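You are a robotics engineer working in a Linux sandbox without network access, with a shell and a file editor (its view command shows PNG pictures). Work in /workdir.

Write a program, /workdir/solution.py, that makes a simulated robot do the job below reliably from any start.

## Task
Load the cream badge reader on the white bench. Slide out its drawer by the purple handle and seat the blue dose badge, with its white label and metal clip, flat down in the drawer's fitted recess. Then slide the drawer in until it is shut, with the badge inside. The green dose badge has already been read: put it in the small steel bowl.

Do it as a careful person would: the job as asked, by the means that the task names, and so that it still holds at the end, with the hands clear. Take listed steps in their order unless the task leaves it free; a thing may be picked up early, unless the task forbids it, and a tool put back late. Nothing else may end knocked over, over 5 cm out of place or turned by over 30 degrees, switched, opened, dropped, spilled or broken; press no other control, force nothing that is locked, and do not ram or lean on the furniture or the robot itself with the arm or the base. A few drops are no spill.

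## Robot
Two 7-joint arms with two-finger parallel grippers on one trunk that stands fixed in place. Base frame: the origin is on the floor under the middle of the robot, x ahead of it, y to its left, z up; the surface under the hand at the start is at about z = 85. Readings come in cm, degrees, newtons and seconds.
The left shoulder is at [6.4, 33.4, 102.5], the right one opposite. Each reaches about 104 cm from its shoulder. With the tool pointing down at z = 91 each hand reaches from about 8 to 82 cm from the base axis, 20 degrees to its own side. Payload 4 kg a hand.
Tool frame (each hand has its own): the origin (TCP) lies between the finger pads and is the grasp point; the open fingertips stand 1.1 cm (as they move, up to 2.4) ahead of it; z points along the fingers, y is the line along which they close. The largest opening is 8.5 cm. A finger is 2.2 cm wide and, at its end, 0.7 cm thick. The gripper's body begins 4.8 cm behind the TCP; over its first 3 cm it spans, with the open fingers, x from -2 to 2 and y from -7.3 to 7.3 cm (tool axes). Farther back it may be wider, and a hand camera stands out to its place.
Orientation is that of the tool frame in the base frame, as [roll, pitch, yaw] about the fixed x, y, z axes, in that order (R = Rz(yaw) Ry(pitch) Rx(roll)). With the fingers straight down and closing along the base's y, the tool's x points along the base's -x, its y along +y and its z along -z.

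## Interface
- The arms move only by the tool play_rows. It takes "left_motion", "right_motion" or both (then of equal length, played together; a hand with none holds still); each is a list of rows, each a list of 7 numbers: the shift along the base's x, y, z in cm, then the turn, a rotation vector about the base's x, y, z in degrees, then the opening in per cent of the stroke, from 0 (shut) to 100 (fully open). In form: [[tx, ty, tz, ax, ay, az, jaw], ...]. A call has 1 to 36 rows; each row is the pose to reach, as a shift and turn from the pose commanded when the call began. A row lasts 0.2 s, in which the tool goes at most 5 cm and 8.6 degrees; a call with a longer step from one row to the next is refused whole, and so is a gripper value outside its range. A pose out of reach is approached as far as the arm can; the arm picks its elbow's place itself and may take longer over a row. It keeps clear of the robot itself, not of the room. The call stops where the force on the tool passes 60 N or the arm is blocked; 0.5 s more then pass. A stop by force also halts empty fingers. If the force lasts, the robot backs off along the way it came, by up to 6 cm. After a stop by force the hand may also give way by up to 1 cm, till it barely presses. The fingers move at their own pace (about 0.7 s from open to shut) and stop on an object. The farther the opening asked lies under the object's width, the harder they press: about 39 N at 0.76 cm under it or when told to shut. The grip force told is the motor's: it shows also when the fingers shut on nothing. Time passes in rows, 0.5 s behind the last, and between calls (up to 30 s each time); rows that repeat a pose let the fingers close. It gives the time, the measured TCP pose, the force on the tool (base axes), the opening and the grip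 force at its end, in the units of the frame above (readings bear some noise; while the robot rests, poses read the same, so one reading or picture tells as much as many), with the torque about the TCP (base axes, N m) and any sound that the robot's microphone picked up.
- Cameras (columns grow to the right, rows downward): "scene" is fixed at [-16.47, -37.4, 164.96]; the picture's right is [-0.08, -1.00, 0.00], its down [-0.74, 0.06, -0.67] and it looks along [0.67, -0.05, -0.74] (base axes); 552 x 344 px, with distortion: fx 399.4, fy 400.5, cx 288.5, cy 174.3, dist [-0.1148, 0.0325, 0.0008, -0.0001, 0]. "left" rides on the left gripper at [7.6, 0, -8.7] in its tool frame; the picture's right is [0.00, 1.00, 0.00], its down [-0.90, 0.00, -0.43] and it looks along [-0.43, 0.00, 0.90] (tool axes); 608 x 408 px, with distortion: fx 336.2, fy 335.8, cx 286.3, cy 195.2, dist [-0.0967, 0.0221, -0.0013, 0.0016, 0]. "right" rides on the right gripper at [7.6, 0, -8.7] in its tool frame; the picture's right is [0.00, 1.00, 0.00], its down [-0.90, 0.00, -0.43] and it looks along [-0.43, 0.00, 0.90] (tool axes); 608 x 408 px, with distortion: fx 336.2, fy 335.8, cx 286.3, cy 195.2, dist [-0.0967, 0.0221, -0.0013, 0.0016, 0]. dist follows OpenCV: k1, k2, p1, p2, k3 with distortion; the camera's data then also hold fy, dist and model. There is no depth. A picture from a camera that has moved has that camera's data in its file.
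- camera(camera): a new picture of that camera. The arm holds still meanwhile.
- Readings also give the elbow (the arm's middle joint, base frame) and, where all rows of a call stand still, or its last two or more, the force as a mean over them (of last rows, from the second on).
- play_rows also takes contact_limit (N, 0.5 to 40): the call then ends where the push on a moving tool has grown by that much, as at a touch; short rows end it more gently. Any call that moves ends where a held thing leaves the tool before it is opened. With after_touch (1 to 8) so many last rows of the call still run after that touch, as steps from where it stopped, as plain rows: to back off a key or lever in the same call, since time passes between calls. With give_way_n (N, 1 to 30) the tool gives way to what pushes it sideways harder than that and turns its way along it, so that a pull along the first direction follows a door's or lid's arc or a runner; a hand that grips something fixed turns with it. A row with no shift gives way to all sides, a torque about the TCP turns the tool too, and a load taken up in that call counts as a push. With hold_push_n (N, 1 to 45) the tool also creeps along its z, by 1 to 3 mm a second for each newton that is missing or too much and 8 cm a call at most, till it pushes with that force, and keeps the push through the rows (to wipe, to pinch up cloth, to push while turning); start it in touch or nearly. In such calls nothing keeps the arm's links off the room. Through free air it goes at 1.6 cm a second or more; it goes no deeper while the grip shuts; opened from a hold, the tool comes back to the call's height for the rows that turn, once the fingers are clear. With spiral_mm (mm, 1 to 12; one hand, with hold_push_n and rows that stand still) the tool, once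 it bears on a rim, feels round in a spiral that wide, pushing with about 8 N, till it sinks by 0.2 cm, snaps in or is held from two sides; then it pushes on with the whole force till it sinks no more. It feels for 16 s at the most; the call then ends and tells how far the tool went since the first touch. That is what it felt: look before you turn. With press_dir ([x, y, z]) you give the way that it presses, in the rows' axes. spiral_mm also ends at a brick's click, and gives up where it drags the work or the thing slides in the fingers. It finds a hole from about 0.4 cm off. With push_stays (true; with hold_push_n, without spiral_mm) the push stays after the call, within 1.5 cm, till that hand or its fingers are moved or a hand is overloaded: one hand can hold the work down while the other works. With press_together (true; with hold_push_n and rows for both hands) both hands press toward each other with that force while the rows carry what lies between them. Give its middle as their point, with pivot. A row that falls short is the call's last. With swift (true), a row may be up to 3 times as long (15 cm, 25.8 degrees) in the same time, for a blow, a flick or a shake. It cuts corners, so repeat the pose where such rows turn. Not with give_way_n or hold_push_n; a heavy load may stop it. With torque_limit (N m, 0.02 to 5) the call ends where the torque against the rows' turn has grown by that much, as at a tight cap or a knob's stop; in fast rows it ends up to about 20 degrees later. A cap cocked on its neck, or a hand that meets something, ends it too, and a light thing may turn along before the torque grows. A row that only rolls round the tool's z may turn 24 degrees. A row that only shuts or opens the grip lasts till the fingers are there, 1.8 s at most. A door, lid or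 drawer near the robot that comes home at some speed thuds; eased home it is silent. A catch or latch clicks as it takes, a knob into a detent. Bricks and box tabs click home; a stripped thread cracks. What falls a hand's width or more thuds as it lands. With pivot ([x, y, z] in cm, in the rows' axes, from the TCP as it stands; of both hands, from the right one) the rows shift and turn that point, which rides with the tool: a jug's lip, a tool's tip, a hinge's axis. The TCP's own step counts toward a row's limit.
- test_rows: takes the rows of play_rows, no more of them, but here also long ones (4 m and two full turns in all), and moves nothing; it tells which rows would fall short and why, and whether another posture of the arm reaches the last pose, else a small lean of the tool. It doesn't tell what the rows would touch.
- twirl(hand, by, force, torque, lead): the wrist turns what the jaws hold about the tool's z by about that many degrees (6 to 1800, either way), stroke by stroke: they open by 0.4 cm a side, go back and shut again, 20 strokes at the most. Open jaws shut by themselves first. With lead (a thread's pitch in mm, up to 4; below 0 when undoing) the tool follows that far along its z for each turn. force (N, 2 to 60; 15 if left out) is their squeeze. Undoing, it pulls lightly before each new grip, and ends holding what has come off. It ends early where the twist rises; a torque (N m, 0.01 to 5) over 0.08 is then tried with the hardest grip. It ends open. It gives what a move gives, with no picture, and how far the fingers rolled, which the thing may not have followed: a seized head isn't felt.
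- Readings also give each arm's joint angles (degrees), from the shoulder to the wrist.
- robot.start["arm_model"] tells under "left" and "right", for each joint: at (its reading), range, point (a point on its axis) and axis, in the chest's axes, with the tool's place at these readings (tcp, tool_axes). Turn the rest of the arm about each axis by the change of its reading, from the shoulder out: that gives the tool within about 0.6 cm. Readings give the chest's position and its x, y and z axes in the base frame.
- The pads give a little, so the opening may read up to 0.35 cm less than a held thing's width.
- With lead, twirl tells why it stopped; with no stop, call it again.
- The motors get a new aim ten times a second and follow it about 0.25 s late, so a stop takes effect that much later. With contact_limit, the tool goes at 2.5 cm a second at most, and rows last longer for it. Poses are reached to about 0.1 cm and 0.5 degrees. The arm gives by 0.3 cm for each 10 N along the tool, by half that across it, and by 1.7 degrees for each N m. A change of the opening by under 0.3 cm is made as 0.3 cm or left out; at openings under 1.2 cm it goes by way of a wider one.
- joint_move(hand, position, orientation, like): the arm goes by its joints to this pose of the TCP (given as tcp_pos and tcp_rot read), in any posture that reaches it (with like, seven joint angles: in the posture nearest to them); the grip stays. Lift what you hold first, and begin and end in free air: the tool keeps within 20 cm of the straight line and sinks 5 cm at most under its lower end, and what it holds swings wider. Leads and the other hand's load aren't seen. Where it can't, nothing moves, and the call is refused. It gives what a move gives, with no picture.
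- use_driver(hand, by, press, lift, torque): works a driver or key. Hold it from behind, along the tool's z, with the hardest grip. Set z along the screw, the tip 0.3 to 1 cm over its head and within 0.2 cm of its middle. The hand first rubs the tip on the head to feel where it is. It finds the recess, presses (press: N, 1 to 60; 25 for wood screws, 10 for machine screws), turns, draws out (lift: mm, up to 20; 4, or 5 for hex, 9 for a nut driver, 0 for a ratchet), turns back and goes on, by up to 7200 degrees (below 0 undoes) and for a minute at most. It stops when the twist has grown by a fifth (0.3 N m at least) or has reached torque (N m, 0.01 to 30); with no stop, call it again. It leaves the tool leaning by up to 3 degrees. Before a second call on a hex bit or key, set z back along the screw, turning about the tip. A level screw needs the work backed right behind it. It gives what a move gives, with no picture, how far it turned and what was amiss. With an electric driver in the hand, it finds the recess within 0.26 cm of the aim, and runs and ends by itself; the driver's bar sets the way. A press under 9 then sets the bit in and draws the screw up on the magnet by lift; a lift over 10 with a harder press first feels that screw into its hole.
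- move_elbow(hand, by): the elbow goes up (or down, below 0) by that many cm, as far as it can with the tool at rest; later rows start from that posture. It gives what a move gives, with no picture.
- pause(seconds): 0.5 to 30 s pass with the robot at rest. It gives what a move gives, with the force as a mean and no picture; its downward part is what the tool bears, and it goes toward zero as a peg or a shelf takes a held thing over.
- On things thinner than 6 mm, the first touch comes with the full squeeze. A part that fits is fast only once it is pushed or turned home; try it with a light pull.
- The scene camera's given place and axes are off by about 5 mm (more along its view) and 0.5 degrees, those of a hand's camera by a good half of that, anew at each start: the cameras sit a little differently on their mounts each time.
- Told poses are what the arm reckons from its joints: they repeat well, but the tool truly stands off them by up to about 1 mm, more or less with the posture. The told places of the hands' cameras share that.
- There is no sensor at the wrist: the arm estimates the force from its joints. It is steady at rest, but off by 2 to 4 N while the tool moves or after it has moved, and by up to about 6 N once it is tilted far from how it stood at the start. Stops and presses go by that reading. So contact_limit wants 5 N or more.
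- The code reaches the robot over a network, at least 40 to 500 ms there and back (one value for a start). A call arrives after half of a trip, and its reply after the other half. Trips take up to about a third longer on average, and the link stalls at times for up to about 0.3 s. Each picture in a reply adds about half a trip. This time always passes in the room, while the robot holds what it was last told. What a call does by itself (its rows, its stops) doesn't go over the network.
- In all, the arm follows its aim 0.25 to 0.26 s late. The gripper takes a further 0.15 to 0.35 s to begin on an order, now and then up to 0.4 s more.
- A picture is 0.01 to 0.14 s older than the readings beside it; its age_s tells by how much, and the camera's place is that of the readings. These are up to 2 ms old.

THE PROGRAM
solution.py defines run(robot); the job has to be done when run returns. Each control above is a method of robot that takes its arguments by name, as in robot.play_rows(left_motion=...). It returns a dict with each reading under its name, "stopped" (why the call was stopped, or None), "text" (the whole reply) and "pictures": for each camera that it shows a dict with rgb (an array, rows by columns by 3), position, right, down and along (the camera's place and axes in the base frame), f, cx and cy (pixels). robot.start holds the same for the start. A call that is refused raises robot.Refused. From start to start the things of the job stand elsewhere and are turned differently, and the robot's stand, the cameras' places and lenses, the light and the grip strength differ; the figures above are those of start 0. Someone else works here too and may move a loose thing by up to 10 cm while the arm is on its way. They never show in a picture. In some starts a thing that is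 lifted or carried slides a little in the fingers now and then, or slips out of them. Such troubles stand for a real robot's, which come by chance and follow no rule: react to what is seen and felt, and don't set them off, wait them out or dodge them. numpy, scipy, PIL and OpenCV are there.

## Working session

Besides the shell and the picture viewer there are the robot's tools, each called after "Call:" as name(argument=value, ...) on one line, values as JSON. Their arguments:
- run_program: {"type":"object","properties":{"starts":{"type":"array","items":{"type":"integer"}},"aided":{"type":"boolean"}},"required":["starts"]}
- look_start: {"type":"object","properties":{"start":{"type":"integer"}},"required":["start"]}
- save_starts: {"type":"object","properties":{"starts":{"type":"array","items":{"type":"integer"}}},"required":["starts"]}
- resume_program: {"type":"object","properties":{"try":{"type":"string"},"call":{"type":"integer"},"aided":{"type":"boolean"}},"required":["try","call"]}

Start 0 reads:
time: 0.0
left_tcp_pos: [45.71, -4.93, 117.12]
left_tcp_rot: [180.0, 0.0, 180.0]
left_contact_force: [0.0, 0.0, 0.0]
left_torque: [0.0, 0.0, 0.0]
left_width: 8.5
left_grip_force: 0.0
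left_joint angles: [45.6, 38.3, 7.6, 28.1, -5.2, 113.8, 138.3]
left_elbow: [24.7, 14.7, 135.5]
right_tcp_pos: [40.24, -48.11, 112.03]
right_tcp_rot: [180.0, 0.0, 179.9]
right_contact_force: [0.0, 0.0, 0.0]
right_torque: [0.0, 0.0, 0.0]
right_width: 8.5
right_grip_force: 0.2
right_joint angles: [13.4, 9.3, 45.6, 85.0, -6.6, 88.4, -148.2]
right_elbow: [13.2, -32.01, 143.9]
chest position: [0.01, -0.0, 102.47]
chest axes: [[1.0, 0.0, 0.0], [0.0, 1.0, 0.0], [0.0, 0.0, 1.0]]
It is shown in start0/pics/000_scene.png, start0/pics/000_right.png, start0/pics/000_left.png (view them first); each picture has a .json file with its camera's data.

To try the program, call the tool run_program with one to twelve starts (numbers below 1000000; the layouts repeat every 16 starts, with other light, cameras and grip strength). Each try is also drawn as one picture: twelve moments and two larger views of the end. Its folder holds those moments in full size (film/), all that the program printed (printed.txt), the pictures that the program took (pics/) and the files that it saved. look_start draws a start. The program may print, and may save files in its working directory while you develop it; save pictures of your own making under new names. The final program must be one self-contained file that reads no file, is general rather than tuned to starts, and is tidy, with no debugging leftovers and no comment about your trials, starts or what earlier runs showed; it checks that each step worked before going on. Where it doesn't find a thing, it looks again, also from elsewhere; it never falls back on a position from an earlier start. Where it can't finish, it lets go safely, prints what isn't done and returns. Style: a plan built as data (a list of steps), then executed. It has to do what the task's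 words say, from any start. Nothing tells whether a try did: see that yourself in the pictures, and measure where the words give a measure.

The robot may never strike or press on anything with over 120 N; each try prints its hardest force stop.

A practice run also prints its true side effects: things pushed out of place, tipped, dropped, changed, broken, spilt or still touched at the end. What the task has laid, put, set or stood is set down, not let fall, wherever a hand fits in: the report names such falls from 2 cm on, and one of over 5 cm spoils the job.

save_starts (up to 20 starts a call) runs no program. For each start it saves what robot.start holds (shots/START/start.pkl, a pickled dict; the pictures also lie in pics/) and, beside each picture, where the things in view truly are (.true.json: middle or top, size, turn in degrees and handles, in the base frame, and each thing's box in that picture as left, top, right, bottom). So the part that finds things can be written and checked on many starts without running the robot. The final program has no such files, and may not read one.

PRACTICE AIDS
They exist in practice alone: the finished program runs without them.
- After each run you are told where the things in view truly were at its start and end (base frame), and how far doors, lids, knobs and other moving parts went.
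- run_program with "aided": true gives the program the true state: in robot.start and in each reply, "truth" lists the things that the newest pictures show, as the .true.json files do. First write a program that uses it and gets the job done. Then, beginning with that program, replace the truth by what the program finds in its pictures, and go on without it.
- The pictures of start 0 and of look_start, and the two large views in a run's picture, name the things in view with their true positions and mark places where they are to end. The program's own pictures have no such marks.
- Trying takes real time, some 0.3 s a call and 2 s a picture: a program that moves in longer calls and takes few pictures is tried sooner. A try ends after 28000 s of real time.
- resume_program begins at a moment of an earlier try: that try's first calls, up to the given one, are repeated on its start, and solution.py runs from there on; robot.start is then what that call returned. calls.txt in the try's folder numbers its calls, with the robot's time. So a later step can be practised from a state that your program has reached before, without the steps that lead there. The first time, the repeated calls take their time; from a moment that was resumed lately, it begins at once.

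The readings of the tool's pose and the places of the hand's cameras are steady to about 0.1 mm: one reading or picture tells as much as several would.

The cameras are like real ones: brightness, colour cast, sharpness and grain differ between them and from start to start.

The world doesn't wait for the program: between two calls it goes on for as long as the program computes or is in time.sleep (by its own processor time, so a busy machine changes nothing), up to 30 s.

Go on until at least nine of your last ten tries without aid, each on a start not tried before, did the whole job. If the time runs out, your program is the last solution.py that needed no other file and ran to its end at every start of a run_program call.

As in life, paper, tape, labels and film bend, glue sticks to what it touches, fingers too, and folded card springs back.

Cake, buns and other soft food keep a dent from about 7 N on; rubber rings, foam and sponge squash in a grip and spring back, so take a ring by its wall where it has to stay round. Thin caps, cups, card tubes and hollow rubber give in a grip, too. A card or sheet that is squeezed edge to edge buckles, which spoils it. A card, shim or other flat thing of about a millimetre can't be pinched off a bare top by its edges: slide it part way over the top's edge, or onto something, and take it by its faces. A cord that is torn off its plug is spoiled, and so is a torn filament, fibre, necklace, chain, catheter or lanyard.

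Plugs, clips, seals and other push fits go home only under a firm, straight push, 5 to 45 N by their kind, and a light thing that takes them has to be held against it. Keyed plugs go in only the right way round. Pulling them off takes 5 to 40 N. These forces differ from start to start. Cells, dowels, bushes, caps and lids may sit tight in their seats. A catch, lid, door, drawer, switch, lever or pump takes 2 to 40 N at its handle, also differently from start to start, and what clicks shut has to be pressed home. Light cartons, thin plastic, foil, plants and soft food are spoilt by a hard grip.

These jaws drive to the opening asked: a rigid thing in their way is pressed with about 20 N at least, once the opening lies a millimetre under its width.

```bash
cd /workdir; ls -laR . | head -50; cat start0/pics/*.json; python3 -c "import cv2,numpy,scipy;print(cv2.__version__,numpy.__version__,scipy.__version__)"; nproc; free -g
```

```text
.:
total 16
drwxr-xr-x  4 agent agent 4096 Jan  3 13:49 .
drwxr-xr-x 22 root  root  4096 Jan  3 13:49 ..
drwxr-xr-x  2 agent agent 4096 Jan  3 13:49 pics
drwxr-xr-x  3 agent agent 4096 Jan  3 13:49 start0

./pics:
total 8
drwxr-xr-x 2 agent agent 4096 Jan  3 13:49 .
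drwxr-xr-x 4 agent agent 4096 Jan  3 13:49 ..

./start0:
total 12
drwxr-xr-x 3 agent agent 4096 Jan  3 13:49 .
drwxr-xr-x 4 agent agent 4096 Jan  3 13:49 ..
drwxr-xr-x 2 agent agent 4096 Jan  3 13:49 pics

./start0/pics:
total 892
drwxr-xr-x 2 agent agent   4096 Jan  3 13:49 .
drwxr-xr-x 3 agent agent   4096 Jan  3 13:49 ..
-rw-r--r-- 1 agent agent    274 Jan  1  1970 000_left.json
-rw-r--r-- 1 agent agent 327246 Jan  1  1970 000_left.png
-rw-r--r-- 1 agent agent    274 Jan  1  1970 000_right.json
-rw-r--r-- 1 agent agent 281084 Jan  1  1970 000_right.png
-rw-r--r-- 1 agent agent    270 Jan  1  1970 000_scene.json
-rw-r--r-- 1 agent agent 280265 Jan  1  1970 000_scene.png
{"position": [38.13, -4.74, 125.79], "right": [0.0006, 1.0, -0.0002], "down": [0.9029, -0.0006, 0.4298], "along": [0.4298, -0.0006, -0.9029], "f": 336.2, "cx": 286.3, "cy": 195.2, "fy": 335.8, "dist": [-0.0967, 0.0221, -0.0013, 0.0016, 0], "model": "radial", "age_s": 0.027}{"position": [32.62, -48.04, 120.67], "right": [0.0027, 1.0, -0.0013], "down": [0.9028, -0.0018, 0.4301], "along": [0.4301, -0.0023, -0.9028], "f": 336.2, "cx": 286.3, "cy": 195.2, "fy": 335.8, "dist": [-0.0967, 0.0221, -0.0013, 0.0016, 0], "model": "radial", "age_s": 0.02}{"position": [-16.47, -37.4, 164.96], "right": [-0.0808, -0.9967, 0.0], "down": [-0.74, 0.06, -0.67], "along": [0.6678, -0.0541, -0.7424], "f": 399.4, "cx": 288.5, "cy": 174.3, "fy": 400.5, "dist": [-0.1148, 0.0325, 0.0008, -0.0001, 0], "model": "radial", "age_s": 0.06}4.12.0 2.3.5 1.16.1
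2
               total        used        free      shared  buff/cache   available
Mem:               3           0           3           0           0           3
Swap:              0           0           0
```

View /workdir/start0/pics/000_scene.png

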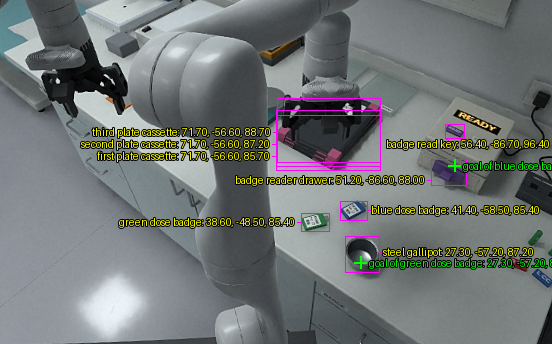

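View /workdir/start0/pics/000_right.png

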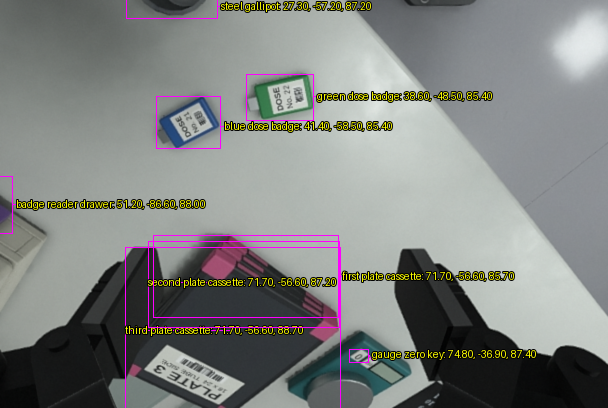

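View /workdir/start0/pics/000_left.png

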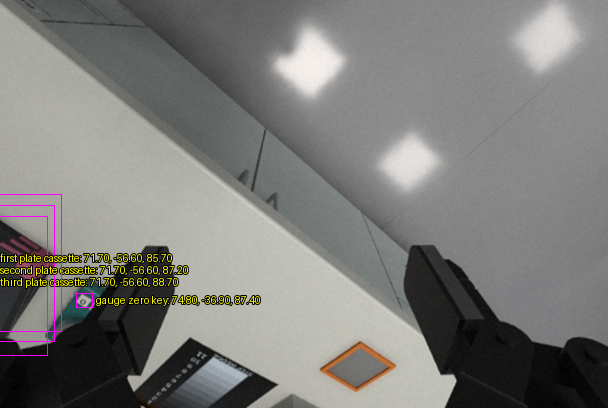

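Call:
save_starts(starts=[0,1,2,3,4,5,6,7,8,9,10,11,12,13,14,15])

```text
shots/0: start.pkl, pics/000_scene.true.json, pics/000_right.true.json, pics/000_left.true.json
shots/1: start.pkl, pics/000_scene.true.json, pics/000_right.true.json, pics/000_left.true.json
shots/2: start.pkl, pics/000_scene.true.json, pics/000_right.true.json, pics/000_left.true.json
shots/3: start.pkl, pics/000_scene.true.json, pics/000_right.true.json, pics/000_left.true.json
shots/4: start.pkl, pics/000_scene.true.json, pics/000_right.true.json, pics/000_left.true.json
shots/5: start.pkl, pics/000_scene.true.json, pics/000_right.true.json, pics/000_left.true.json
shots/6: start.pkl, pics/000_scene.true.json, pics/000_right.true.json, pics/000_left.true.json
shots/7: start.pkl, pics/000_scene.true.json, pics/000_right.true.json, pics/000_left.true.json
shots/8: start.pkl, pics/000_scene.true.json, pics/000_right.true.json, pics/000_left.true.json
shots/9: start.pkl, pics/000_scene.true.json, pics/000_right.true.json, pics/000_left.true.json
shots/10: start.pkl, pics/000_scene.true.json, pics/000_right.true.json, pics/000_left.true.json
shots/11: start.pkl, pics/000_scene.true.json, pics/000_right.true.json, pics/000_left.true.json
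shots/12: start.pkl, pics/000_scene.true.json, pics/000_right.true.json, pics/000_left.true.json
shots/13: start.pkl, pics/000_scene.true.json, pics/000_right.true.json, pics/000_left.true.json
shots/14: start.pkl, pics/000_scene.true.json, pics/000_right.true.json, pics/000_left.true.json
shots/15: start.pkl, pics/000_scene.true.json, pics/000_right.true.json, pics/000_left.true.json
```

```bash
cd /workdir; ls shots/0 shots/0/pics; cat shots/0/pics/000_scene.true.json; echo; python3 -c "
import pickle,pprint
s=pickle.load(open('shots/0/start.pkl','rb'))
for k,v in s.items():
    if k=='pictures':
        for c,p in v.items(): print(c,{a:(b if a!='rgb' else b.shape) for a,b in p.items()})
    else: print(k,repr(v))
"
```

```text
shots/0:
pics
start.pkl

shots/0/pics:
000_left.json
000_left.png
000_left.true.json
000_right.json
000_right.png
000_right.true.json
000_scene.json
000_scene.png
000_scene.true.json
{"time_s": 0.0, "things": [{"name": "badge reader drawer", "centre": [51.2, -86.6, 88.0], "handles": [[47.7, -83.4, 88.6]], "moves": "slides", "axis": [-0.74, 0.68, 0.0], "now": 0.0, "shut_open": [0.0, 10.0], "box": [431, 159, 466, 185]}, {"name": "blue dose badge", "centre": [41.4, -58.5, 85.4], "size": [3.6, 6.6, 0.9], "yaw": -154.0, "tilt": 0, "foot_top_z": [85.0, 85.9], "box": [340, 201, 367, 220]}, {"name": "badge reader bay", "top": [53.1, -88.4, 87.5], "size": [6.0, 8.4], "yaw": -132.0}, {"name": "green dose badge", "centre": [38.6, -48.5, 85.4], "size": [3.6, 6.6, 0.9], "yaw": -167.0, "tilt": 0, "foot_top_z": [85.0, 85.9], "box": [301, 213, 329, 231]}, {"name": "steel gallipot", "centre": [27.3, -57.2, 87.2], "size": [7.4, 7.4, 4.4], "yaw": 27.0, "tilt": 0, "foot_top_z": [85.0, 89.4], "box": [345, 236, 379, 272]}, {"name": "third plate cassette", "centre":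 [71.7, -56.6, 88.7], "size": [19.5, 26.8, 1.5], "yaw": -128.0, "tilt": 0, "foot_top_z": [88.0, 89.5], "box": [277, 98, 380, 162]}, {"name": "second plate cassette", "centre": [71.7, -56.6, 87.2], "size": [19.5, 26.8, 1.5], "yaw": -130.0, "tilt": 0, "foot_top_z": [86.5, 88.0], "box": [276, 110, 380, 166]}, {"name": "first plate cassette", "centre": [71.7, -56.6, 85.7], "size": [19.5, 26.8, 1.5], "yaw": -132.0, "tilt": 0, "foot_top_z": [85.0, 86.5], "box": [276, 115, 380, 170]}, {"name": "gauge zero key", "centre": [74.8, -36.9, 87.4], "handles": [[74.8, -36.9, 87.6]], "moves": "slides", "axis": [0.0, 0.0, -1.0], "now": -0.0, "shut_open": [0.0, 0.3]}, {"name": "badge read key", "centre": [56.4, -86.7, 96.4], "handles": [[56.4, -86.7, 96.7]], "moves": "slides", "axis": [0.0, 0.0, -1.0], "now": -0.0, "shut_open": [0.0, 0.3], "box": [445, 124, 464, 138]}]}
stopped None
text 'time: 0.0\nleft_tcp_pos: [45.71, -4.93, 117.12]\nleft_tcp_rot: [180.0, 0.0, 180.0]\nleft_contact_force: [0.0, 0.0, 0.0]\nleft_torque: [0.0, 0.0, 0.0]\nleft_width: 8.5\nleft_grip_force: 0.0\nleft_joint angles: [45.6, 38.3, 7.6, 28.1, -5.2, 113.8, 138.3]\nleft_elbow: [24.7, 14.7, 135.5]\nright_tcp_pos: [40.24, -48.11, 112.03]\nright_tcp_rot: [180.0, 0.0, 179.9]\nright_contact_force: [0.0, 0.0, 0.0]\nright_torque: [0.0, 0.0, 0.0]\nright_width: 8.5\nright_grip_force: 0.2\nright_joint angles: [13.4, 9.3, 45.6, 85.0, -6.6, 88.4, -148.2]\nright_elbow: [13.2, -32.01, 143.9]\nchest position: [0.01, -0.0, 102.47]\nchest axes: [[1.0, 0.0, 0.0], [0.0, 1.0, 0.0], [0.0, 0.0, 1.0]]'
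time 0.0
left_tcp_pos [45.71, -4.93, 117.12]
left_tcp_rot [180.0, 0.0, 180.0]
left_contact_force [0.0, 0.0, 0.0]
left_torque [0.0, 0.0, 0.0]
left_width 8.5
left_grip_force 0.0
left_joint angles [45.6, 38.3, 7.6, 28.1, -5.2, 113.8, 138.3]
left_elbow [24.7, 14.7, 135.5]
right_tcp_pos [40.24, -48.11, 112.03]
right_tcp_rot [180.0, 0.0, 179.9]
right_contact_force [0.0, 0.0, 0.0]
right_torque [0.0, 0.0, 0.0]
right_width 8.5
right_grip_force 0.2
right_joint angles [13.4, 9.3, 45.6, 85.0, -6.6, 88.4, -148.2]
right_elbow [13.2, -32.01, 143.9]
chest position [0.01, -0.0, 102.47]
chest axes [[1.0, 0.0, 0.0], [0.0, 1.0, 0.0], [0.0, 0.0, 1.0]]
scene {'position': array([-16.47, -37.4 , 164.96]), 'right': array([-0.0808, -0.9967,  0.    ]), 'down': array([-0.74,  0.06, -0.67]), 'along': array([ 0.6678, -0.0541, -0.7424]), 'f': 399.4, 'cx': 288.5, 'cy': 174.3, 'fy': 400.5, 'dist': array([-1.148e-01,  3.250e-02,  8.000e-04, -1.000e-04,  0.000e+00]), 'model': 'radial', 'age_s': 0.06, 'rgb': (344, 552, 3)}
right {'position': array([ 32.62, -48.04, 120.67]), 'right': array([ 0.0027,  1.    , -0.0013]), 'down': array([ 0.9028, -0.0018,  0.4301]), 'along': array([ 0.4301, -0.0023, -0.9028]), 'f': 336.2, 'cx': 286.3, 'cy': 195.2, 'fy': 335.8, 'dist': array([-0.0967,  0.0221, -0.0013,  0.0016,  0.    ]), 'model': 'radial', 'age_s': 0.02, 'rgb': (408, 608, 3)}
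left {'position': array([ 38.13,  -4.74, 125.79]), 'right': array([ 6.e-04,  1.e+00, -2.e-04]), 'down': array([ 9.029e-01, -6.000e-04,  4.298e-01]), 'along': array([ 4.298e-01, -6.000e-04, -9.029e-01]), 'f': 336.2, 'cx': 286.3, 'cy': 195.2, 'fy': 335.8, 'dist': array([-0.0967,  0.0221, -0.0013,  0.0016,  0.    ]), 'model': 'radial', 'age_s': 0.027, 'rgb': (408, 608, 3)}
arm_model {'left': {'at': [45.62, 38.26, 7.64, 28.13, -5.16, 113.8, 138.34], 'range': [[-175.0, 175.0], [-126.0, 126.0], [-175.0, 175.0], [2.0, 145.0], [-175.0, 175.0], [-117.0, 117.0], [-175.0, 175.0]], 'point': [[6.0, 33.0, -12.84], [6.38, 33.38, 0.0], [15.95, 24.51, 16.52], [24.66, 14.71, 32.99], [38.5, 1.53, 41.33], [45.73, -4.93, 45.6], [45.71, -4.93, 28.86]], 'axis': [[0.0, 0.0, -1.0], [0.7147, 0.6994, 0.0], [0.4331, -0.4426, 0.7852], [0.6354, 0.7678, 0.0823], [0.6834, -0.6087, 0.4031], [0.6651, 0.7467, 0.0], [-0.0004, 0.0004, -1.0]], 'slides': [False, False, False, False, False, False, False], 'tcp': [45.7, -4.93, 14.65], 'tool_axes': [[-1.0, 0.0005, 0.0004], [0.0005, 1.0, 0.0004], [-0.0004, 0.0004, -1.0]]}, 'right': {'at': [13.45, 9.33, 45.57, 85.04, -6.61, 88.39, -148.2], 'range': [[-175.0, 175.0], [-126.0, 126.0], [-175.0, 175.0], [2.0, 145.0], [-175.0, 175.0], [-117.0, 117.0], [-175.0, 175.0]], 'point': [[6.0, -33.0, -12.84], [6.13, -33.52, 0.0], [9.59, -33.35, 20.76], [13.24, -32.02, 41.45], [31.26, -42.5, 40.8], [40.25, -48.09, 40.5], [40.26, -48.08, 23.76]], 'axis': [[0.0, 0.0, 1.0], [-0.2326, 0.9726, 0.0], [-0.1576, -0.0377, -0.9868], [0.5226, 0.8447, -0.1158], [-0.8484, 0.5287, 0.0277], [0.5289, 0.8487, -0.0006], [0.0, 0.0008, 1.0]], 'slides': [False, False, False, False, False, False, False], 'tcp': [40.26, -48.09, 9.55], 'tool_axes': [[-1.0, 0.0023, 0.0], [0.0023, 1.0, -0.0008], [0.0, -0.0008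, -1.0]]}}
```

```bash
cd /workdir; mkdir -p view; python3 -c "
import pickle,numpy as np,cv2
ims=[]
for i in range(16):
    s=pickle.load(open(f'shots/{i}/start.pkl','rb'))
    im=s['pictures']['scene']['rgb'][:,:,::-1].copy()
    print(i,im.shape,s['pictures']['scene']['position'],s['pictures']['scene']['along'],s['left_tcp_pos'],s['right_tcp_pos'],s['right_tcp_rot'],s['chest position'])
    im=cv2.resize(im,(552,344))
    cv2.putText(im,str(i),(5,25),0,1,(0,0,255),2)
    ims.append(im)
for k in range(2):
    m=np.vstack([np.hstack(ims[k*8+r*2:k*8+r*2+2]) for r in range(4)])
    cv2.imwrite(f'view/scenes{k}.png',m)
"
```

```text
0 (344, 552, 3) [-16.47 -37.4  164.96] [ 0.6678 -0.0541 -0.7424] [45.71, -4.93, 117.12] [40.24, -48.11, 112.03] [180.0, 0.0, 179.9] [0.01, -0.0, 102.47]
1 (344, 552, 3) [-28.07 -73.26 151.7 ] [ 0.7554  0.2075 -0.6215] [54.29, -1.25, 108.56] [33.89, -42.4, 118.41] [179.9, 0.0, -180.0] [-0.01, -0.01, 102.48]
2 (344, 552, 3) [ 46.  -70.5 158. ] [ 0.2682  0.7503 -0.6043] [43.84, 13.85, 108.54] [38.82, -24.7, 114.59] [180.0, 0.0, -179.9] [0.02, 0.02, 102.49]
3 (344, 552, 3) [115.32  74.35 183.56] [-0.4896 -0.7277 -0.4803] [37.15, -5.8, 113.19] [32.86, -48.78, 119.09] [-180.0, 0.0, 180.0] [0.01, -0.0, 102.49]
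4 (344, 552, 3) [ 42.78  55.13 169.15] [ 0.1372 -0.6684 -0.7311] [36.94, 7.25, 118.42] [38.34, -25.5, 116.28] [180.0, 0.1, 179.8] [-0.0, -0.0, 102.48]
5 (344, 552, 3) [  2.64 100.39 152.49] [ 0.5022 -0.6562 -0.5632] [37.92, 38.85, 117.27] [37.2, 5.58, 114.96] [-180.0, 0.0, -180.0] [0.0, -0.01, 102.49]
6 (344, 552, 3) [ 41.36  50.15 163.42] [ 0.1589 -0.7163 -0.6794] [45.31, 7.74, 108.61] [42.54, -46.02, 110.62] [179.9, 0.0, -180.0] [0.02, -0.01, 102.47]
7 (344, 552, 3) [ 43.52  78.27 153.14] [ 0.0607 -0.8256 -0.561 ] [53.91, 6.88, 108.58] [45.39, -29.87, 110.98] [180.0, 0.0, -180.0] [-0.03, -0.01, 102.48]
8 (344, 552, 3) [ 67.31 -66.87 167.14] [-0.0326  0.6897 -0.7233] [54.04, 5.81, 111.05] [42.79, -33.49, 111.05] [179.8, 0.0, 179.8] [0.0, 0.0, 102.48]
9 (344, 552, 3) [ 63.42  53.94 177.8 ] [-0.1357 -0.5738 -0.8077] [37.05, 6.63, 114.29] [38.66, -24.91, 112.65] [-180.0, 0.1, -180.0] [0.0, -0.01, 102.48]
10 (344, 552, 3) [ 67.74 -72.06 163.49] [-0.0514  0.6991 -0.7132] [45.68, 4.99, 115.67] [38.17, -25.64, 115.0] [-180.0, 0.0, 180.0] [-0.0, -0.0, 102.48]
11 (344, 552, 3) [ 46.67  65.4  159.11] [ 0.0829 -0.7562 -0.6491] [45.35, 7.69, 108.53] [45.17, -36.02, 110.68] [180.0, 0.1, -180.0] [0.0, -0.01, 102.48]
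12 (344, 552, 3) [ 55.73 -61.17 171.36] [ 0.0949  0.5785 -0.8101] [54.34, -1.63, 108.59] [41.78, -40.03, 113.93] [-179.9, -0.1, 179.9] [-0.01, 0.02, 102.48]
13 (344, 552, 3) [-33.09 -46.3  204.34] [ 0.5469  0.003  -0.8372] [54.39, -0.7, 108.55] [34.71, -41.89, 120.12] [-179.9, 0.0, 179.9] [-0.0, 0.01, 102.49]
14 (344, 552, 3) [ 40.99 -66.07 178.53] [ 0.2094  0.5376 -0.8168] [45.98, -0.4, 114.44] [37.46, -39.33, 113.58] [-180.0, 0.0, -180.0] [0.01, 0.02, 102.47]
15 (344, 552, 3) [ 53.2   57.16 146.68] [-0.0186 -0.8589 -0.5118] [45.77, 4.56, 115.81] [43.1, -33.07, 112.61] [-180.0, 0.0, 180.0] [0.0, -0.0, 102.49]
```

View /workdir/view/scenes0.png

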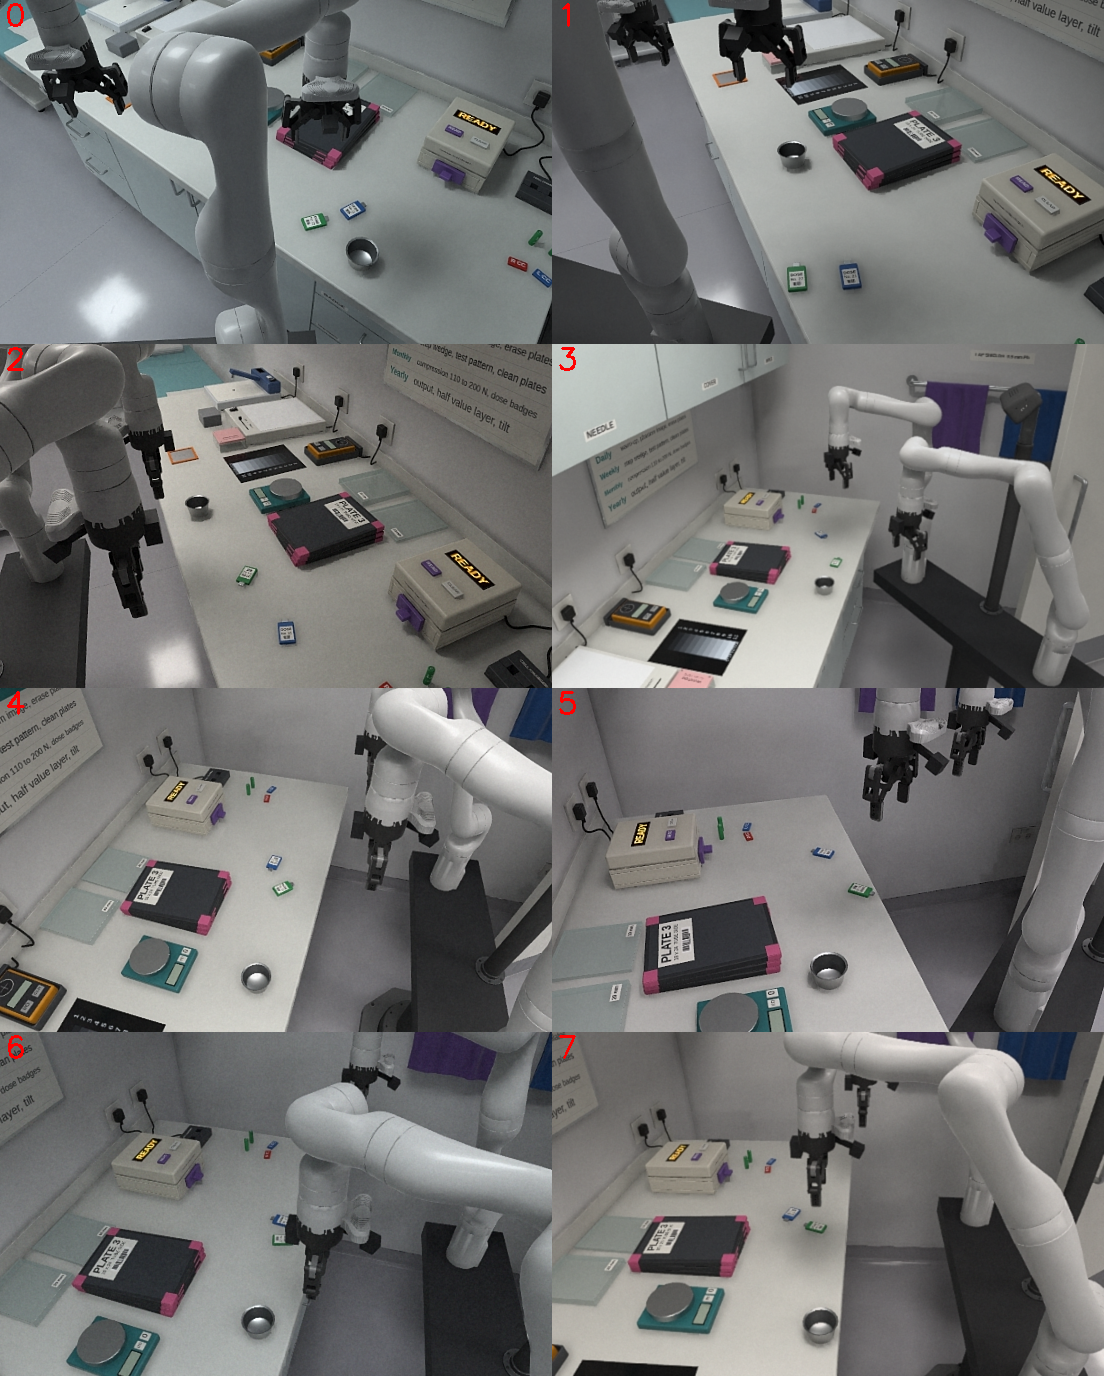

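View /workdir/view/scenes1.png

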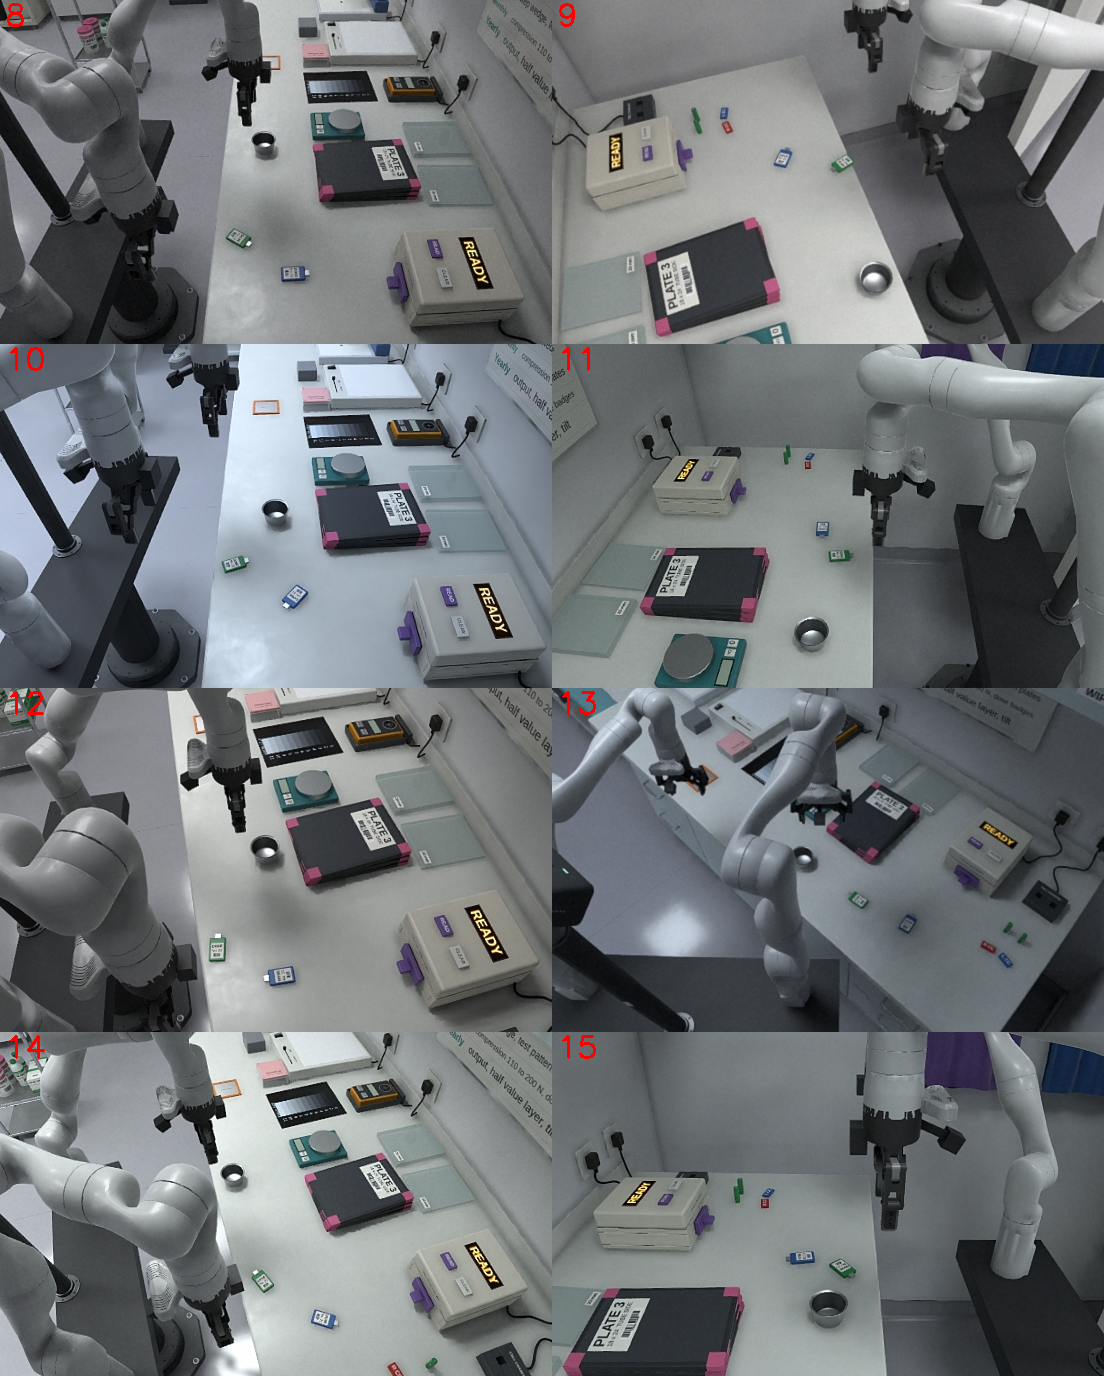

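```bash
cd /workdir; python3 -c "
import json,glob
for i in range(16):
    T={}
    for c in ('scene','left','right'):
        for t in json.load(open(f'shots/{i}/pics/000_{c}.true.json'))['things']:
            T.setdefault(t['name'],t); T[t['name']].setdefault('seen','')
            if 'box' in t: T[t['name']]['seen']+=c[0]
    print('---',i)
    for n,t in T.items():
        if 'cassette' in n and 'third' not in n: continue
        print('  ',n,{k:v for k,v in t.items() if k not in('name','box','moves','tilt','now','shut_open','foot_top_z')})
"
```

```text
--- 0
   badge reader drawer {'centre': [51.2, -86.6, 88.0], 'handles': [[47.7, -83.4, 88.6]], 'axis': [-0.74, 0.68, 0.0], 'seen': 'sr'}
   blue dose badge {'centre': [41.4, -58.5, 85.4], 'size': [3.6, 6.6, 0.9], 'yaw': -154.0, 'seen': 'sr'}
   badge reader bay {'top': [53.1, -88.4, 87.5], 'size': [6.0, 8.4], 'yaw': -132.0, 'seen': ''}
   green dose badge {'centre': [38.6, -48.5, 85.4], 'size': [3.6, 6.6, 0.9], 'yaw': -167.0, 'seen': 'sr'}
   steel gallipot {'centre': [27.3, -57.2, 87.2], 'size': [7.4, 7.4, 4.4], 'yaw': 27.0, 'seen': 'sr'}
   third plate cassette {'centre': [71.7, -56.6, 88.7], 'size': [19.5, 26.8, 1.5], 'yaw': -128.0, 'seen': 'slr'}
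   gauge zero key {'centre': [74.8, -36.9, 87.4], 'handles': [[74.8, -36.9, 87.6]], 'axis': [0.0, 0.0, -1.0], 'seen': 'lr'}
   badge read key {'centre': [56.4, -86.7, 96.4], 'handles': [[56.4, -86.7, 96.7]], 'axis': [0.0, 0.0, -1.0], 'seen': 's'}
--- 1
   badge reader drawer {'centre': [39.9, -90.1, 88.0], 'handles': [[36.8, -86.6, 88.6]], 'axis': [-0.66, 0.75, 0.0], 'seen': 'sr'}
   blue dose badge {'centre': [22.6, -60.9, 85.4], 'size': [3.6, 6.6, 0.9], 'yaw': -67.0, 'seen': 'sr'}
   green dose badge {'centre': [19.3, -51.4, 85.4], 'size': [3.6, 6.6, 0.9], 'yaw': -68.0, 'seen': 'sr'}
   steel gallipot {'centre': [53.0, -38.2, 87.2], 'size': [7.4, 7.4, 4.4], 'yaw': 120.0, 'seen': 'sr'}
   thin aluminium filter {'centre': [91.7, -0.6, 85.3], 'size': [10.0, 10.0, 0.6], 'yaw': -49.0, 'seen': 'sl'}
--- 2
   badge reader drawer {'centre': [93.5, -24.7, 88.0], 'handles': [[88.8, -25.0, 88.6]], 'axis': [-1.0, -0.07, 0.0], 'seen': 'sr'}
   blue dose badge {'centre': [64.3, -18.1, 85.4], 'size': [3.6, 6.6, 0.9], 'yaw': -14.0, 'seen': 'slr'}
   green dose badge {'centre': [60.3, 0.9, 85.4], 'size': [3.6, 6.6, 0.9], 'yaw': 141.0, 'seen': 'slr'}
   steel gallipot {'centre': [53.6, 32.2, 87.2], 'size': [7.4, 7.4, 4.4], 'yaw': -113.0, 'seen': 'sl'}
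   gauge zero key {'centre': [73.7, 26.7, 87.4], 'handles': [[73.7, 26.7, 87.6]], 'axis': [0.0, 0.0, -1.0], 'seen': 'slr'}
   gauge power key {'centre': [73.5, 29.0, 87.4], 'handles': [[73.5, 29.0, 87.6]], 'axis': [0.0, 0.0, -1.0], 'seen': 'slr'}
--- 3
   badge reader drawer {'centre': [41.7, -91.9, 88.0], 'handles': [[38.5, -88.4, 88.6]], 'axis': [-0.67, 0.74, 0.0], 'seen': 'sr'}
   blue dose badge {'centre': [29.1, -67.9, 85.4], 'size': [3.6, 6.6, 0.9], 'yaw': 2.0, 'seen': 'sr'}
   badge reader bay {'top': [43.4, -93.8, 87.5], 'size': [6.0, 8.4], 'yaw': -138.0, 'seen': ''}
   green dose badge {'centre': [35.5, -46.6, 85.4], 'size': [3.6, 6.6, 0.9], 'yaw': 126.0, 'seen': 'slr'}
   steel gallipot {'centre': [49.3, -33.7, 87.2], 'size': [7.4, 7.4, 4.4], 'yaw': 61.0, 'seen': 'slr'}
--- 4
   badge reader drawer {'centre': [92.0, -36.0, 88.0], 'handles': [[87.3, -35.7, 88.6]], 'axis': [-1.0, 0.06, 0.0], 'seen': 'sr'}
   blue dose badge {'centre': [64.2, -19.0, 85.4], 'size': [3.6, 6.6, 0.9], 'yaw': -8.0, 'seen': 'slr'}
   badge reader bay {'top': [94.6, -36.1, 87.5], 'size': [6.0, 8.4], 'yaw': -93.0, 'seen': ''}
   green dose badge {'centre': [58.8, -10.0, 85.4], 'size': [3.6, 6.6, 0.9], 'yaw': 132.0, 'seen': 'slr'}
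   steel gallipot {'centre': [58.9, 20.9, 87.2], 'size': [7.4, 7.4, 4.4], 'yaw': -39.0, 'seen': 'slr'}
--- 5
   badge reader drawer {'centre': [95.3, 46.6, 88.0], 'handles': [[92.3, 42.9, 88.6]], 'axis': [-0.62, -0.78, 0.0], 'seen': 'sl'}
   blue dose badge {'centre': [69.2, 21.2, 85.4], 'size': [3.6, 6.6, 0.9], 'yaw': -74.0, 'seen': 'slr'}
   green dose badge {'centre': [50.0, 28.7, 85.4], 'size': [3.6, 6.6, 0.9], 'yaw': 102.0, 'seen': 'slr'}
   steel gallipot {'centre': [39.0, 56.0, 87.2], 'size': [7.4, 7.4, 4.4], 'yaw': -176.0, 'seen': 'sl'}
   gauge zero key {'centre': [44.1, 66.7, 87.4], 'handles': [[44.1, 66.7, 87.6]], 'axis': [0.0, 0.0, -1.0], 'seen': 'sl'}
   gauge power key {'centre': [42.3, 68.2, 87.4], 'handles': [[42.3, 68.2, 87.6]], 'axis': [0.0, 0.0, -1.0], 'seen': 'sl'}
--- 6
   badge reader drawer {'centre': [93.5, -36.8, 88.0], 'handles': [[88.8, -36.6, 88.6]], 'axis': [-1.0, 0.06, 0.0], 'seen': 'sr'}
   blue dose badge {'centre': [59.9, -26.0, 85.4], 'size': [3.6, 6.6, 0.9], 'yaw': -99.0, 'seen': 'slr'}
   green dose badge {'centre': [57.5, -19.0, 85.4], 'size': [3.6, 6.6, 0.9], 'yaw': 103.0, 'seen': 'slr'}
   steel gallipot {'centre': [57.3, 8.1, 87.2], 'size': [7.4, 7.4, 4.4], 'yaw': 171.0, 'seen': 'sl'}
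   right top view marker {'centre': [72.0, -56.6, 85.3], 'size': [4.4, 2.2, 0.7], 'yaw': -83.0, 'seen': 'sr'}
   left top view marker {'centre': [71.6, -62.6, 85.3], 'size': [4.4, 2.2, 0.7], 'yaw': -108.0, 'seen': 'sr'}
   gauge zero key {'centre': [80.5, 16.6, 87.4], 'handles': [[80.5, 16.6, 87.6]], 'axis': [0.0, 0.0, -1.0], 'seen': 'sl'}
   gauge power key {'centre': [80.7, 18.9, 87.4], 'handles': [[80.7, 18.9, 87.6]], 'axis': [0.0, 0.0, -1.0], 'seen': 'sl'}
--- 7
   badge reader drawer {'centre': [95.3, -33.8, 88.0], 'handles': [[90.6, -33.9, 88.6]], 'axis': [-1.0, -0.02, 0.0], 'seen': 'sr'}
   blue dose badge {'centre': [65.9, -15.3, 85.4], 'size': [3.6, 6.6, 0.9], 'yaw': -19.0, 'seen': 'slr'}
   green dose badge {'centre': [58.0, -10.0, 85.4], 'size': [3.6, 6.6, 0.9], 'yaw': -108.0, 'seen': 'slr'}
   steel gallipot {'centre': [51.9, 26.4, 87.2], 'size': [7.4, 7.4, 4.4], 'yaw': -85.0, 'seen': 'sl'}
   gauge zero key {'centre': [78.3, 18.5, 87.4], 'handles': [[78.3, 18.5, 87.6]], 'axis': [0.0, 0.0, -1.0], 'seen': 'slr'}
   gauge power key {'centre': [78.2, 20.8, 87.4], 'handles': [[78.2, 20.8, 87.6]], 'axis': [0.0, 0.0, -1.0], 'seen': 'sl'}
   force gauge {'centre': [83.9, 23.0, 87.0], 'size': [12.0, 16.5, 4.0], 'yaw': -89.0, 'seen': 'slr'}
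   third plate cassette {'centre': [89.6, 2.1, 88.7], 'size': [19.5, 26.8, 1.5], 'yaw': -85.0, 'seen': 'slr'}
   right top view marker {'centre': [79.4, -42.7, 85.3], 'size': [4.4, 2.2, 0.7], 'yaw': -79.0, 'seen': 'sr'}
--- 8
   badge reader drawer {'centre': [92.3, -25.0, 88.0], 'handles': [[87.6, -25.3, 88.6]], 'axis': [-1.0, -0.08, 0.0], 'seen': 'sr'}
   blue dose badge {'centre': [66.1, -22.2, 85.4], 'size': [3.6, 6.6, 0.9], 'yaw': -84.0, 'seen': 'slr'}
   green dose badge {'centre': [52.0, -13.2, 85.4], 'size': [3.6, 6.6, 0.9], 'yaw': -119.0, 'seen': 'slr'}
   steel gallipot {'centre': [55.0, 20.0, 87.2], 'size': [7.4, 7.4, 4.4], 'yaw': 50.0, 'seen': 'sl'}
   gauge zero key {'centre': [72.2, 26.2, 87.4], 'handles': [[72.2, 26.2, 87.6]], 'axis': [0.0, 0.0, -1.0], 'seen': 'sl'}
   gauge power key {'centre': [72.0, 28.5, 87.4], 'handles': [[72.0, 28.5, 87.6]], 'axis': [0.0, 0.0, -1.0], 'seen': 'sl'}
   third plate cassette {'centre': [84.4, 10.5, 88.7], 'size': [19.5, 26.8, 1.5], 'yaw': -82.0, 'seen': 'slr'}
   right top view marker {'centre': [73.7, -47.5, 85.3], 'size': [4.4, 2.2, 0.7], 'yaw': -76.0, 'seen': 'r'}
   force gauge {'centre': [77.6, 31.1, 87.0], 'size': [12.0, 16.5, 4.0], 'yaw': -86.0, 'seen': 'sl'}
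--- 9
   badge reader drawer {'centre': [91.7, -25.9, 88.0], 'handles': [[87.0, -26.3, 88.6]], 'axis': [-1.0, -0.09, 0.0], 'seen': 'sr'}
   blue dose badge {'centre': [62.1, -21.5, 85.4], 'size': [3.6, 6.6, 0.9], 'yaw': 151.0, 'seen': 'slr'}
   green dose badge {'centre': [47.3, -15.4, 85.4], 'size': [3.6, 6.6, 0.9], 'yaw': -66.0, 'seen': 'slr'}
   steel gallipot {'centre': [47.8, 19.1, 87.2], 'size': [7.4, 7.4, 4.4], 'yaw': 17.0, 'seen': 'slr'}
--- 10
   badge reader drawer {'centre': [92.3, -28.8, 88.0], 'handles': [[87.7, -29.4, 88.6]], 'axis': [-0.99, -0.11, 0.0], 'seen': 'sr'}
   blue dose badge {'centre': [64.4, -20.0, 85.4], 'size': [3.6, 6.6, 0.9], 'yaw': 145.0, 'seen': 'slr'}
   green dose badge {'centre': [49.5, -11.1, 85.4], 'size': [3.6, 6.6, 0.9], 'yaw': -64.0, 'seen': 'slr'}
   steel gallipot {'centre': [57.8, 5.2, 87.2], 'size': [7.4, 7.4, 4.4], 'yaw': -94.0, 'seen': 'slr'}
   gauge zero key {'centre': [70.3, 21.6, 87.4], 'handles': [[70.3, 21.6, 87.6]], 'axis': [0.0, 0.0, -1.0], 'seen': 'slr'}
   gauge power key {'centre': [70.0, 23.9, 87.4], 'handles': [[70.0, 23.9, 87.6]], 'axis': [0.0, 0.0, -1.0], 'seen': 'sr'}
--- 11
   badge reader drawer {'centre': [92.8, -27.3, 88.0], 'handles': [[88.1, -27.5, 88.6]], 'axis': [-1.0, -0.04, 0.0], 'seen': 'sr'}
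   blue dose badge {'centre': [60.9, -15.2, 85.4], 'size': [3.6, 6.6, 0.9], 'yaw': 5.0, 'seen': 'slr'}
   green dose badge {'centre': [54.4, -5.4, 85.4], 'size': [3.6, 6.6, 0.9], 'yaw': 101.0, 'seen': 'slr'}
   steel gallipot {'centre': [58.0, 20.8, 87.2], 'size': [7.4, 7.4, 4.4], 'yaw': -16.0, 'seen': 'sl'}
   right top view marker {'centre': [71.0, -49.2, 85.3], 'size': [4.4, 2.2, 0.7], 'yaw': -78.0, 'seen': 'sr'}
   gauge zero key {'centre': [74.6, 24.6, 87.4], 'handles': [[74.6, 24.6, 87.6]], 'axis': [0.0, 0.0, -1.0], 'seen': 'sl'}
   gauge power key {'centre': [74.5, 26.9, 87.4], 'handles': [[74.5, 26.9, 87.6]], 'axis': [0.0, 0.0, -1.0], 'seen': 's'}
   left top view marker {'centre': [71.2, -55.2, 85.3], 'size': [4.4, 2.2, 0.7], 'yaw': -103.0, 'seen': 's'}
   rechargeable cell {'centre': [79.0, -49.9, 87.5], 'size': [1.4, 1.4, 5.0], 'yaw': 2.0, 'seen': 'sr'}
--- 12
   badge reader drawer {'centre': [88.6, -32.0, 88.0], 'handles': [[83.9, -32.4, 88.6]], 'axis': [-1.0, -0.08, 0.0], 'seen': 'sr'}
   blue dose badge {'centre': [58.1, -28.9, 85.4], 'size': [3.6, 6.6, 0.9], 'yaw': 90.0, 'seen': 'slr'}
   badge reader bay {'top': [91.2, -31.8, 87.5], 'size': [6.0, 8.4], 'yaw': -85.0, 'seen': ''}
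   green dose badge {'centre': [45.5, -20.1, 85.4], 'size': [3.6, 6.6, 0.9], 'yaw': -6.0, 'seen': 'slr'}
   steel gallipot {'centre': [59.4, 3.5, 87.2], 'size': [7.4, 7.4, 4.4], 'yaw': -112.0, 'seen': 'slr'}
   gauge zero key {'centre': [68.1, 19.0, 87.4], 'handles': [[68.1, 19.0, 87.6]], 'axis': [0.0, 0.0, -1.0], 'seen': 'sl'}
   third plate cassette {'centre': [80.5, 3.4, 88.7], 'size': [19.5, 26.8, 1.5], 'yaw': -81.0, 'seen': 'slr'}
   gauge power key {'centre': [68.0, 21.3, 87.4], 'handles': [[68.0, 21.3, 87.6]], 'axis': [0.0, 0.0, -1.0], 'seen': 'sl'}
   force gauge {'centre': [73.5, 23.9, 87.0], 'size': [12.0, 16.5, 4.0], 'yaw': -85.0, 'seen': 'sl'}
   right top view marker {'centre': [67.4, -54.9, 85.3], 'size': [4.4, 2.2, 0.7], 'yaw': -75.0, 'seen': 'r'}
--- 13
   badge reader drawer {'centre': [39.8, -87.4, 88.0], 'handles': [[36.3, -84.2, 88.6]], 'axis': [-0.73, 0.68, 0.0], 'seen': 'sr'}
   blue dose badge {'centre': [23.5, -66.7, 85.4], 'size': [3.6, 6.6, 0.9], 'yaw': -123.0, 'seen': 'sr'}
   green dose badge {'centre': [31.3, -51.5, 85.4], 'size': [3.6, 6.6, 0.9], 'yaw': -39.0, 'seen': 'sr'}
   steel gallipot {'centre': [44.8, -34.2, 87.2], 'size': [7.4, 7.4, 4.4], 'yaw': 21.0, 'seen': 'sr'}
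   thin aluminium filter {'centre': [82.3, 6.9, 85.3], 'size': [10.0, 10.0, 0.6], 'yaw': -43.0, 'seen': 'slr'}
   gauge power key {'centre': [65.4, -36.2, 87.4], 'handles': [[65.4, -36.2, 87.6]], 'axis': [0.0, 0.0, -1.0], 'seen': 'lr'}
   third plate cassette {'centre': [60.6, -57.6, 88.7], 'size': [19.5, 26.8, 1.5], 'yaw': -129.0, 'seen': 'sr'}
   gauge zero key {'centre': [63.8, -37.9, 87.4], 'handles': [[63.8, -37.9, 87.6]], 'axis': [0.0, 0.0, -1.0], 'seen': 'lr'}
--- 14
   badge reader drawer {'centre': [87.9, -43.9, 88.0], 'handles': [[83.1, -43.5, 88.6]], 'axis': [-1.0, 0.08, 0.0], 'seen': 'slr'}
   blue dose badge {'centre': [60.5, -39.4, 85.4], 'size': [3.6, 6.6, 0.9], 'yaw': -130.0, 'seen': 'slr'}
   green dose badge {'centre': [49.5, -23.5, 85.4], 'size': [3.6, 6.6, 0.9], 'yaw': 17.0, 'seen': 'slr'}
   steel gallipot {'centre': [52.5, 11.6, 87.2], 'size': [7.4, 7.4, 4.4], 'yaw': 41.0, 'seen': 'sl'}
   gauge zero key {'centre': [76.0, 9.8, 87.4], 'handles': [[76.0, 9.8, 87.6]], 'axis': [0.0, 0.0, -1.0], 'seen': 'sl'}
   gauge power key {'centre': [76.2, 12.1, 87.4], 'handles': [[76.2, 12.1, 87.6]], 'axis': [0.0, 0.0, -1.0], 'seen': 'slr'}
--- 15
   badge reader drawer {'centre': [88.8, -34.1, 88.0], 'handles': [[84.1, -33.9, 88.6]], 'axis': [-1.0, 0.03, 0.0], 'seen': 'slr'}
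   blue dose badge {'centre': [60.8, -22.8, 85.4], 'size': [3.6, 6.6, 0.9], 'yaw': -82.0, 'seen': 'slr'}
   badge reader bay {'top': [91.4, -34.1, 87.5], 'size': [6.0, 8.4], 'yaw': -92.0, 'seen': ''}
   green dose badge {'centre': [50.8, -18.7, 85.4], 'size': [3.6, 6.6, 0.9], 'yaw': 38.0, 'seen': 'slr'}
   steel gallipot {'centre': [54.0, -4.0, 87.2], 'size': [7.4, 7.4, 4.4], 'yaw': -60.0, 'seen': 'slr'}
   right top view marker {'centre': [72.3, -47.8, 85.3], 'size': [4.4, 2.2, 0.7], 'yaw': -82.0, 'seen': 'slr'}
   gauge zero key {'centre': [74.1, 19.0, 87.4], 'handles': [[74.1, 19.0, 87.6]], 'axis': [0.0, 0.0, -1.0], 'seen': 'l'}
   gauge power key {'centre': [74.2, 21.3, 87.4], 'handles': [[74.2, 21.3, 87.6]], 'axis': [0.0, 0.0, -1.0], 'seen': 'l'}
   left top view marker {'centre': [72.1, -53.8, 85.3], 'size': [4.4, 2.2, 0.7], 'yaw': -107.0, 'seen': 's'}
```

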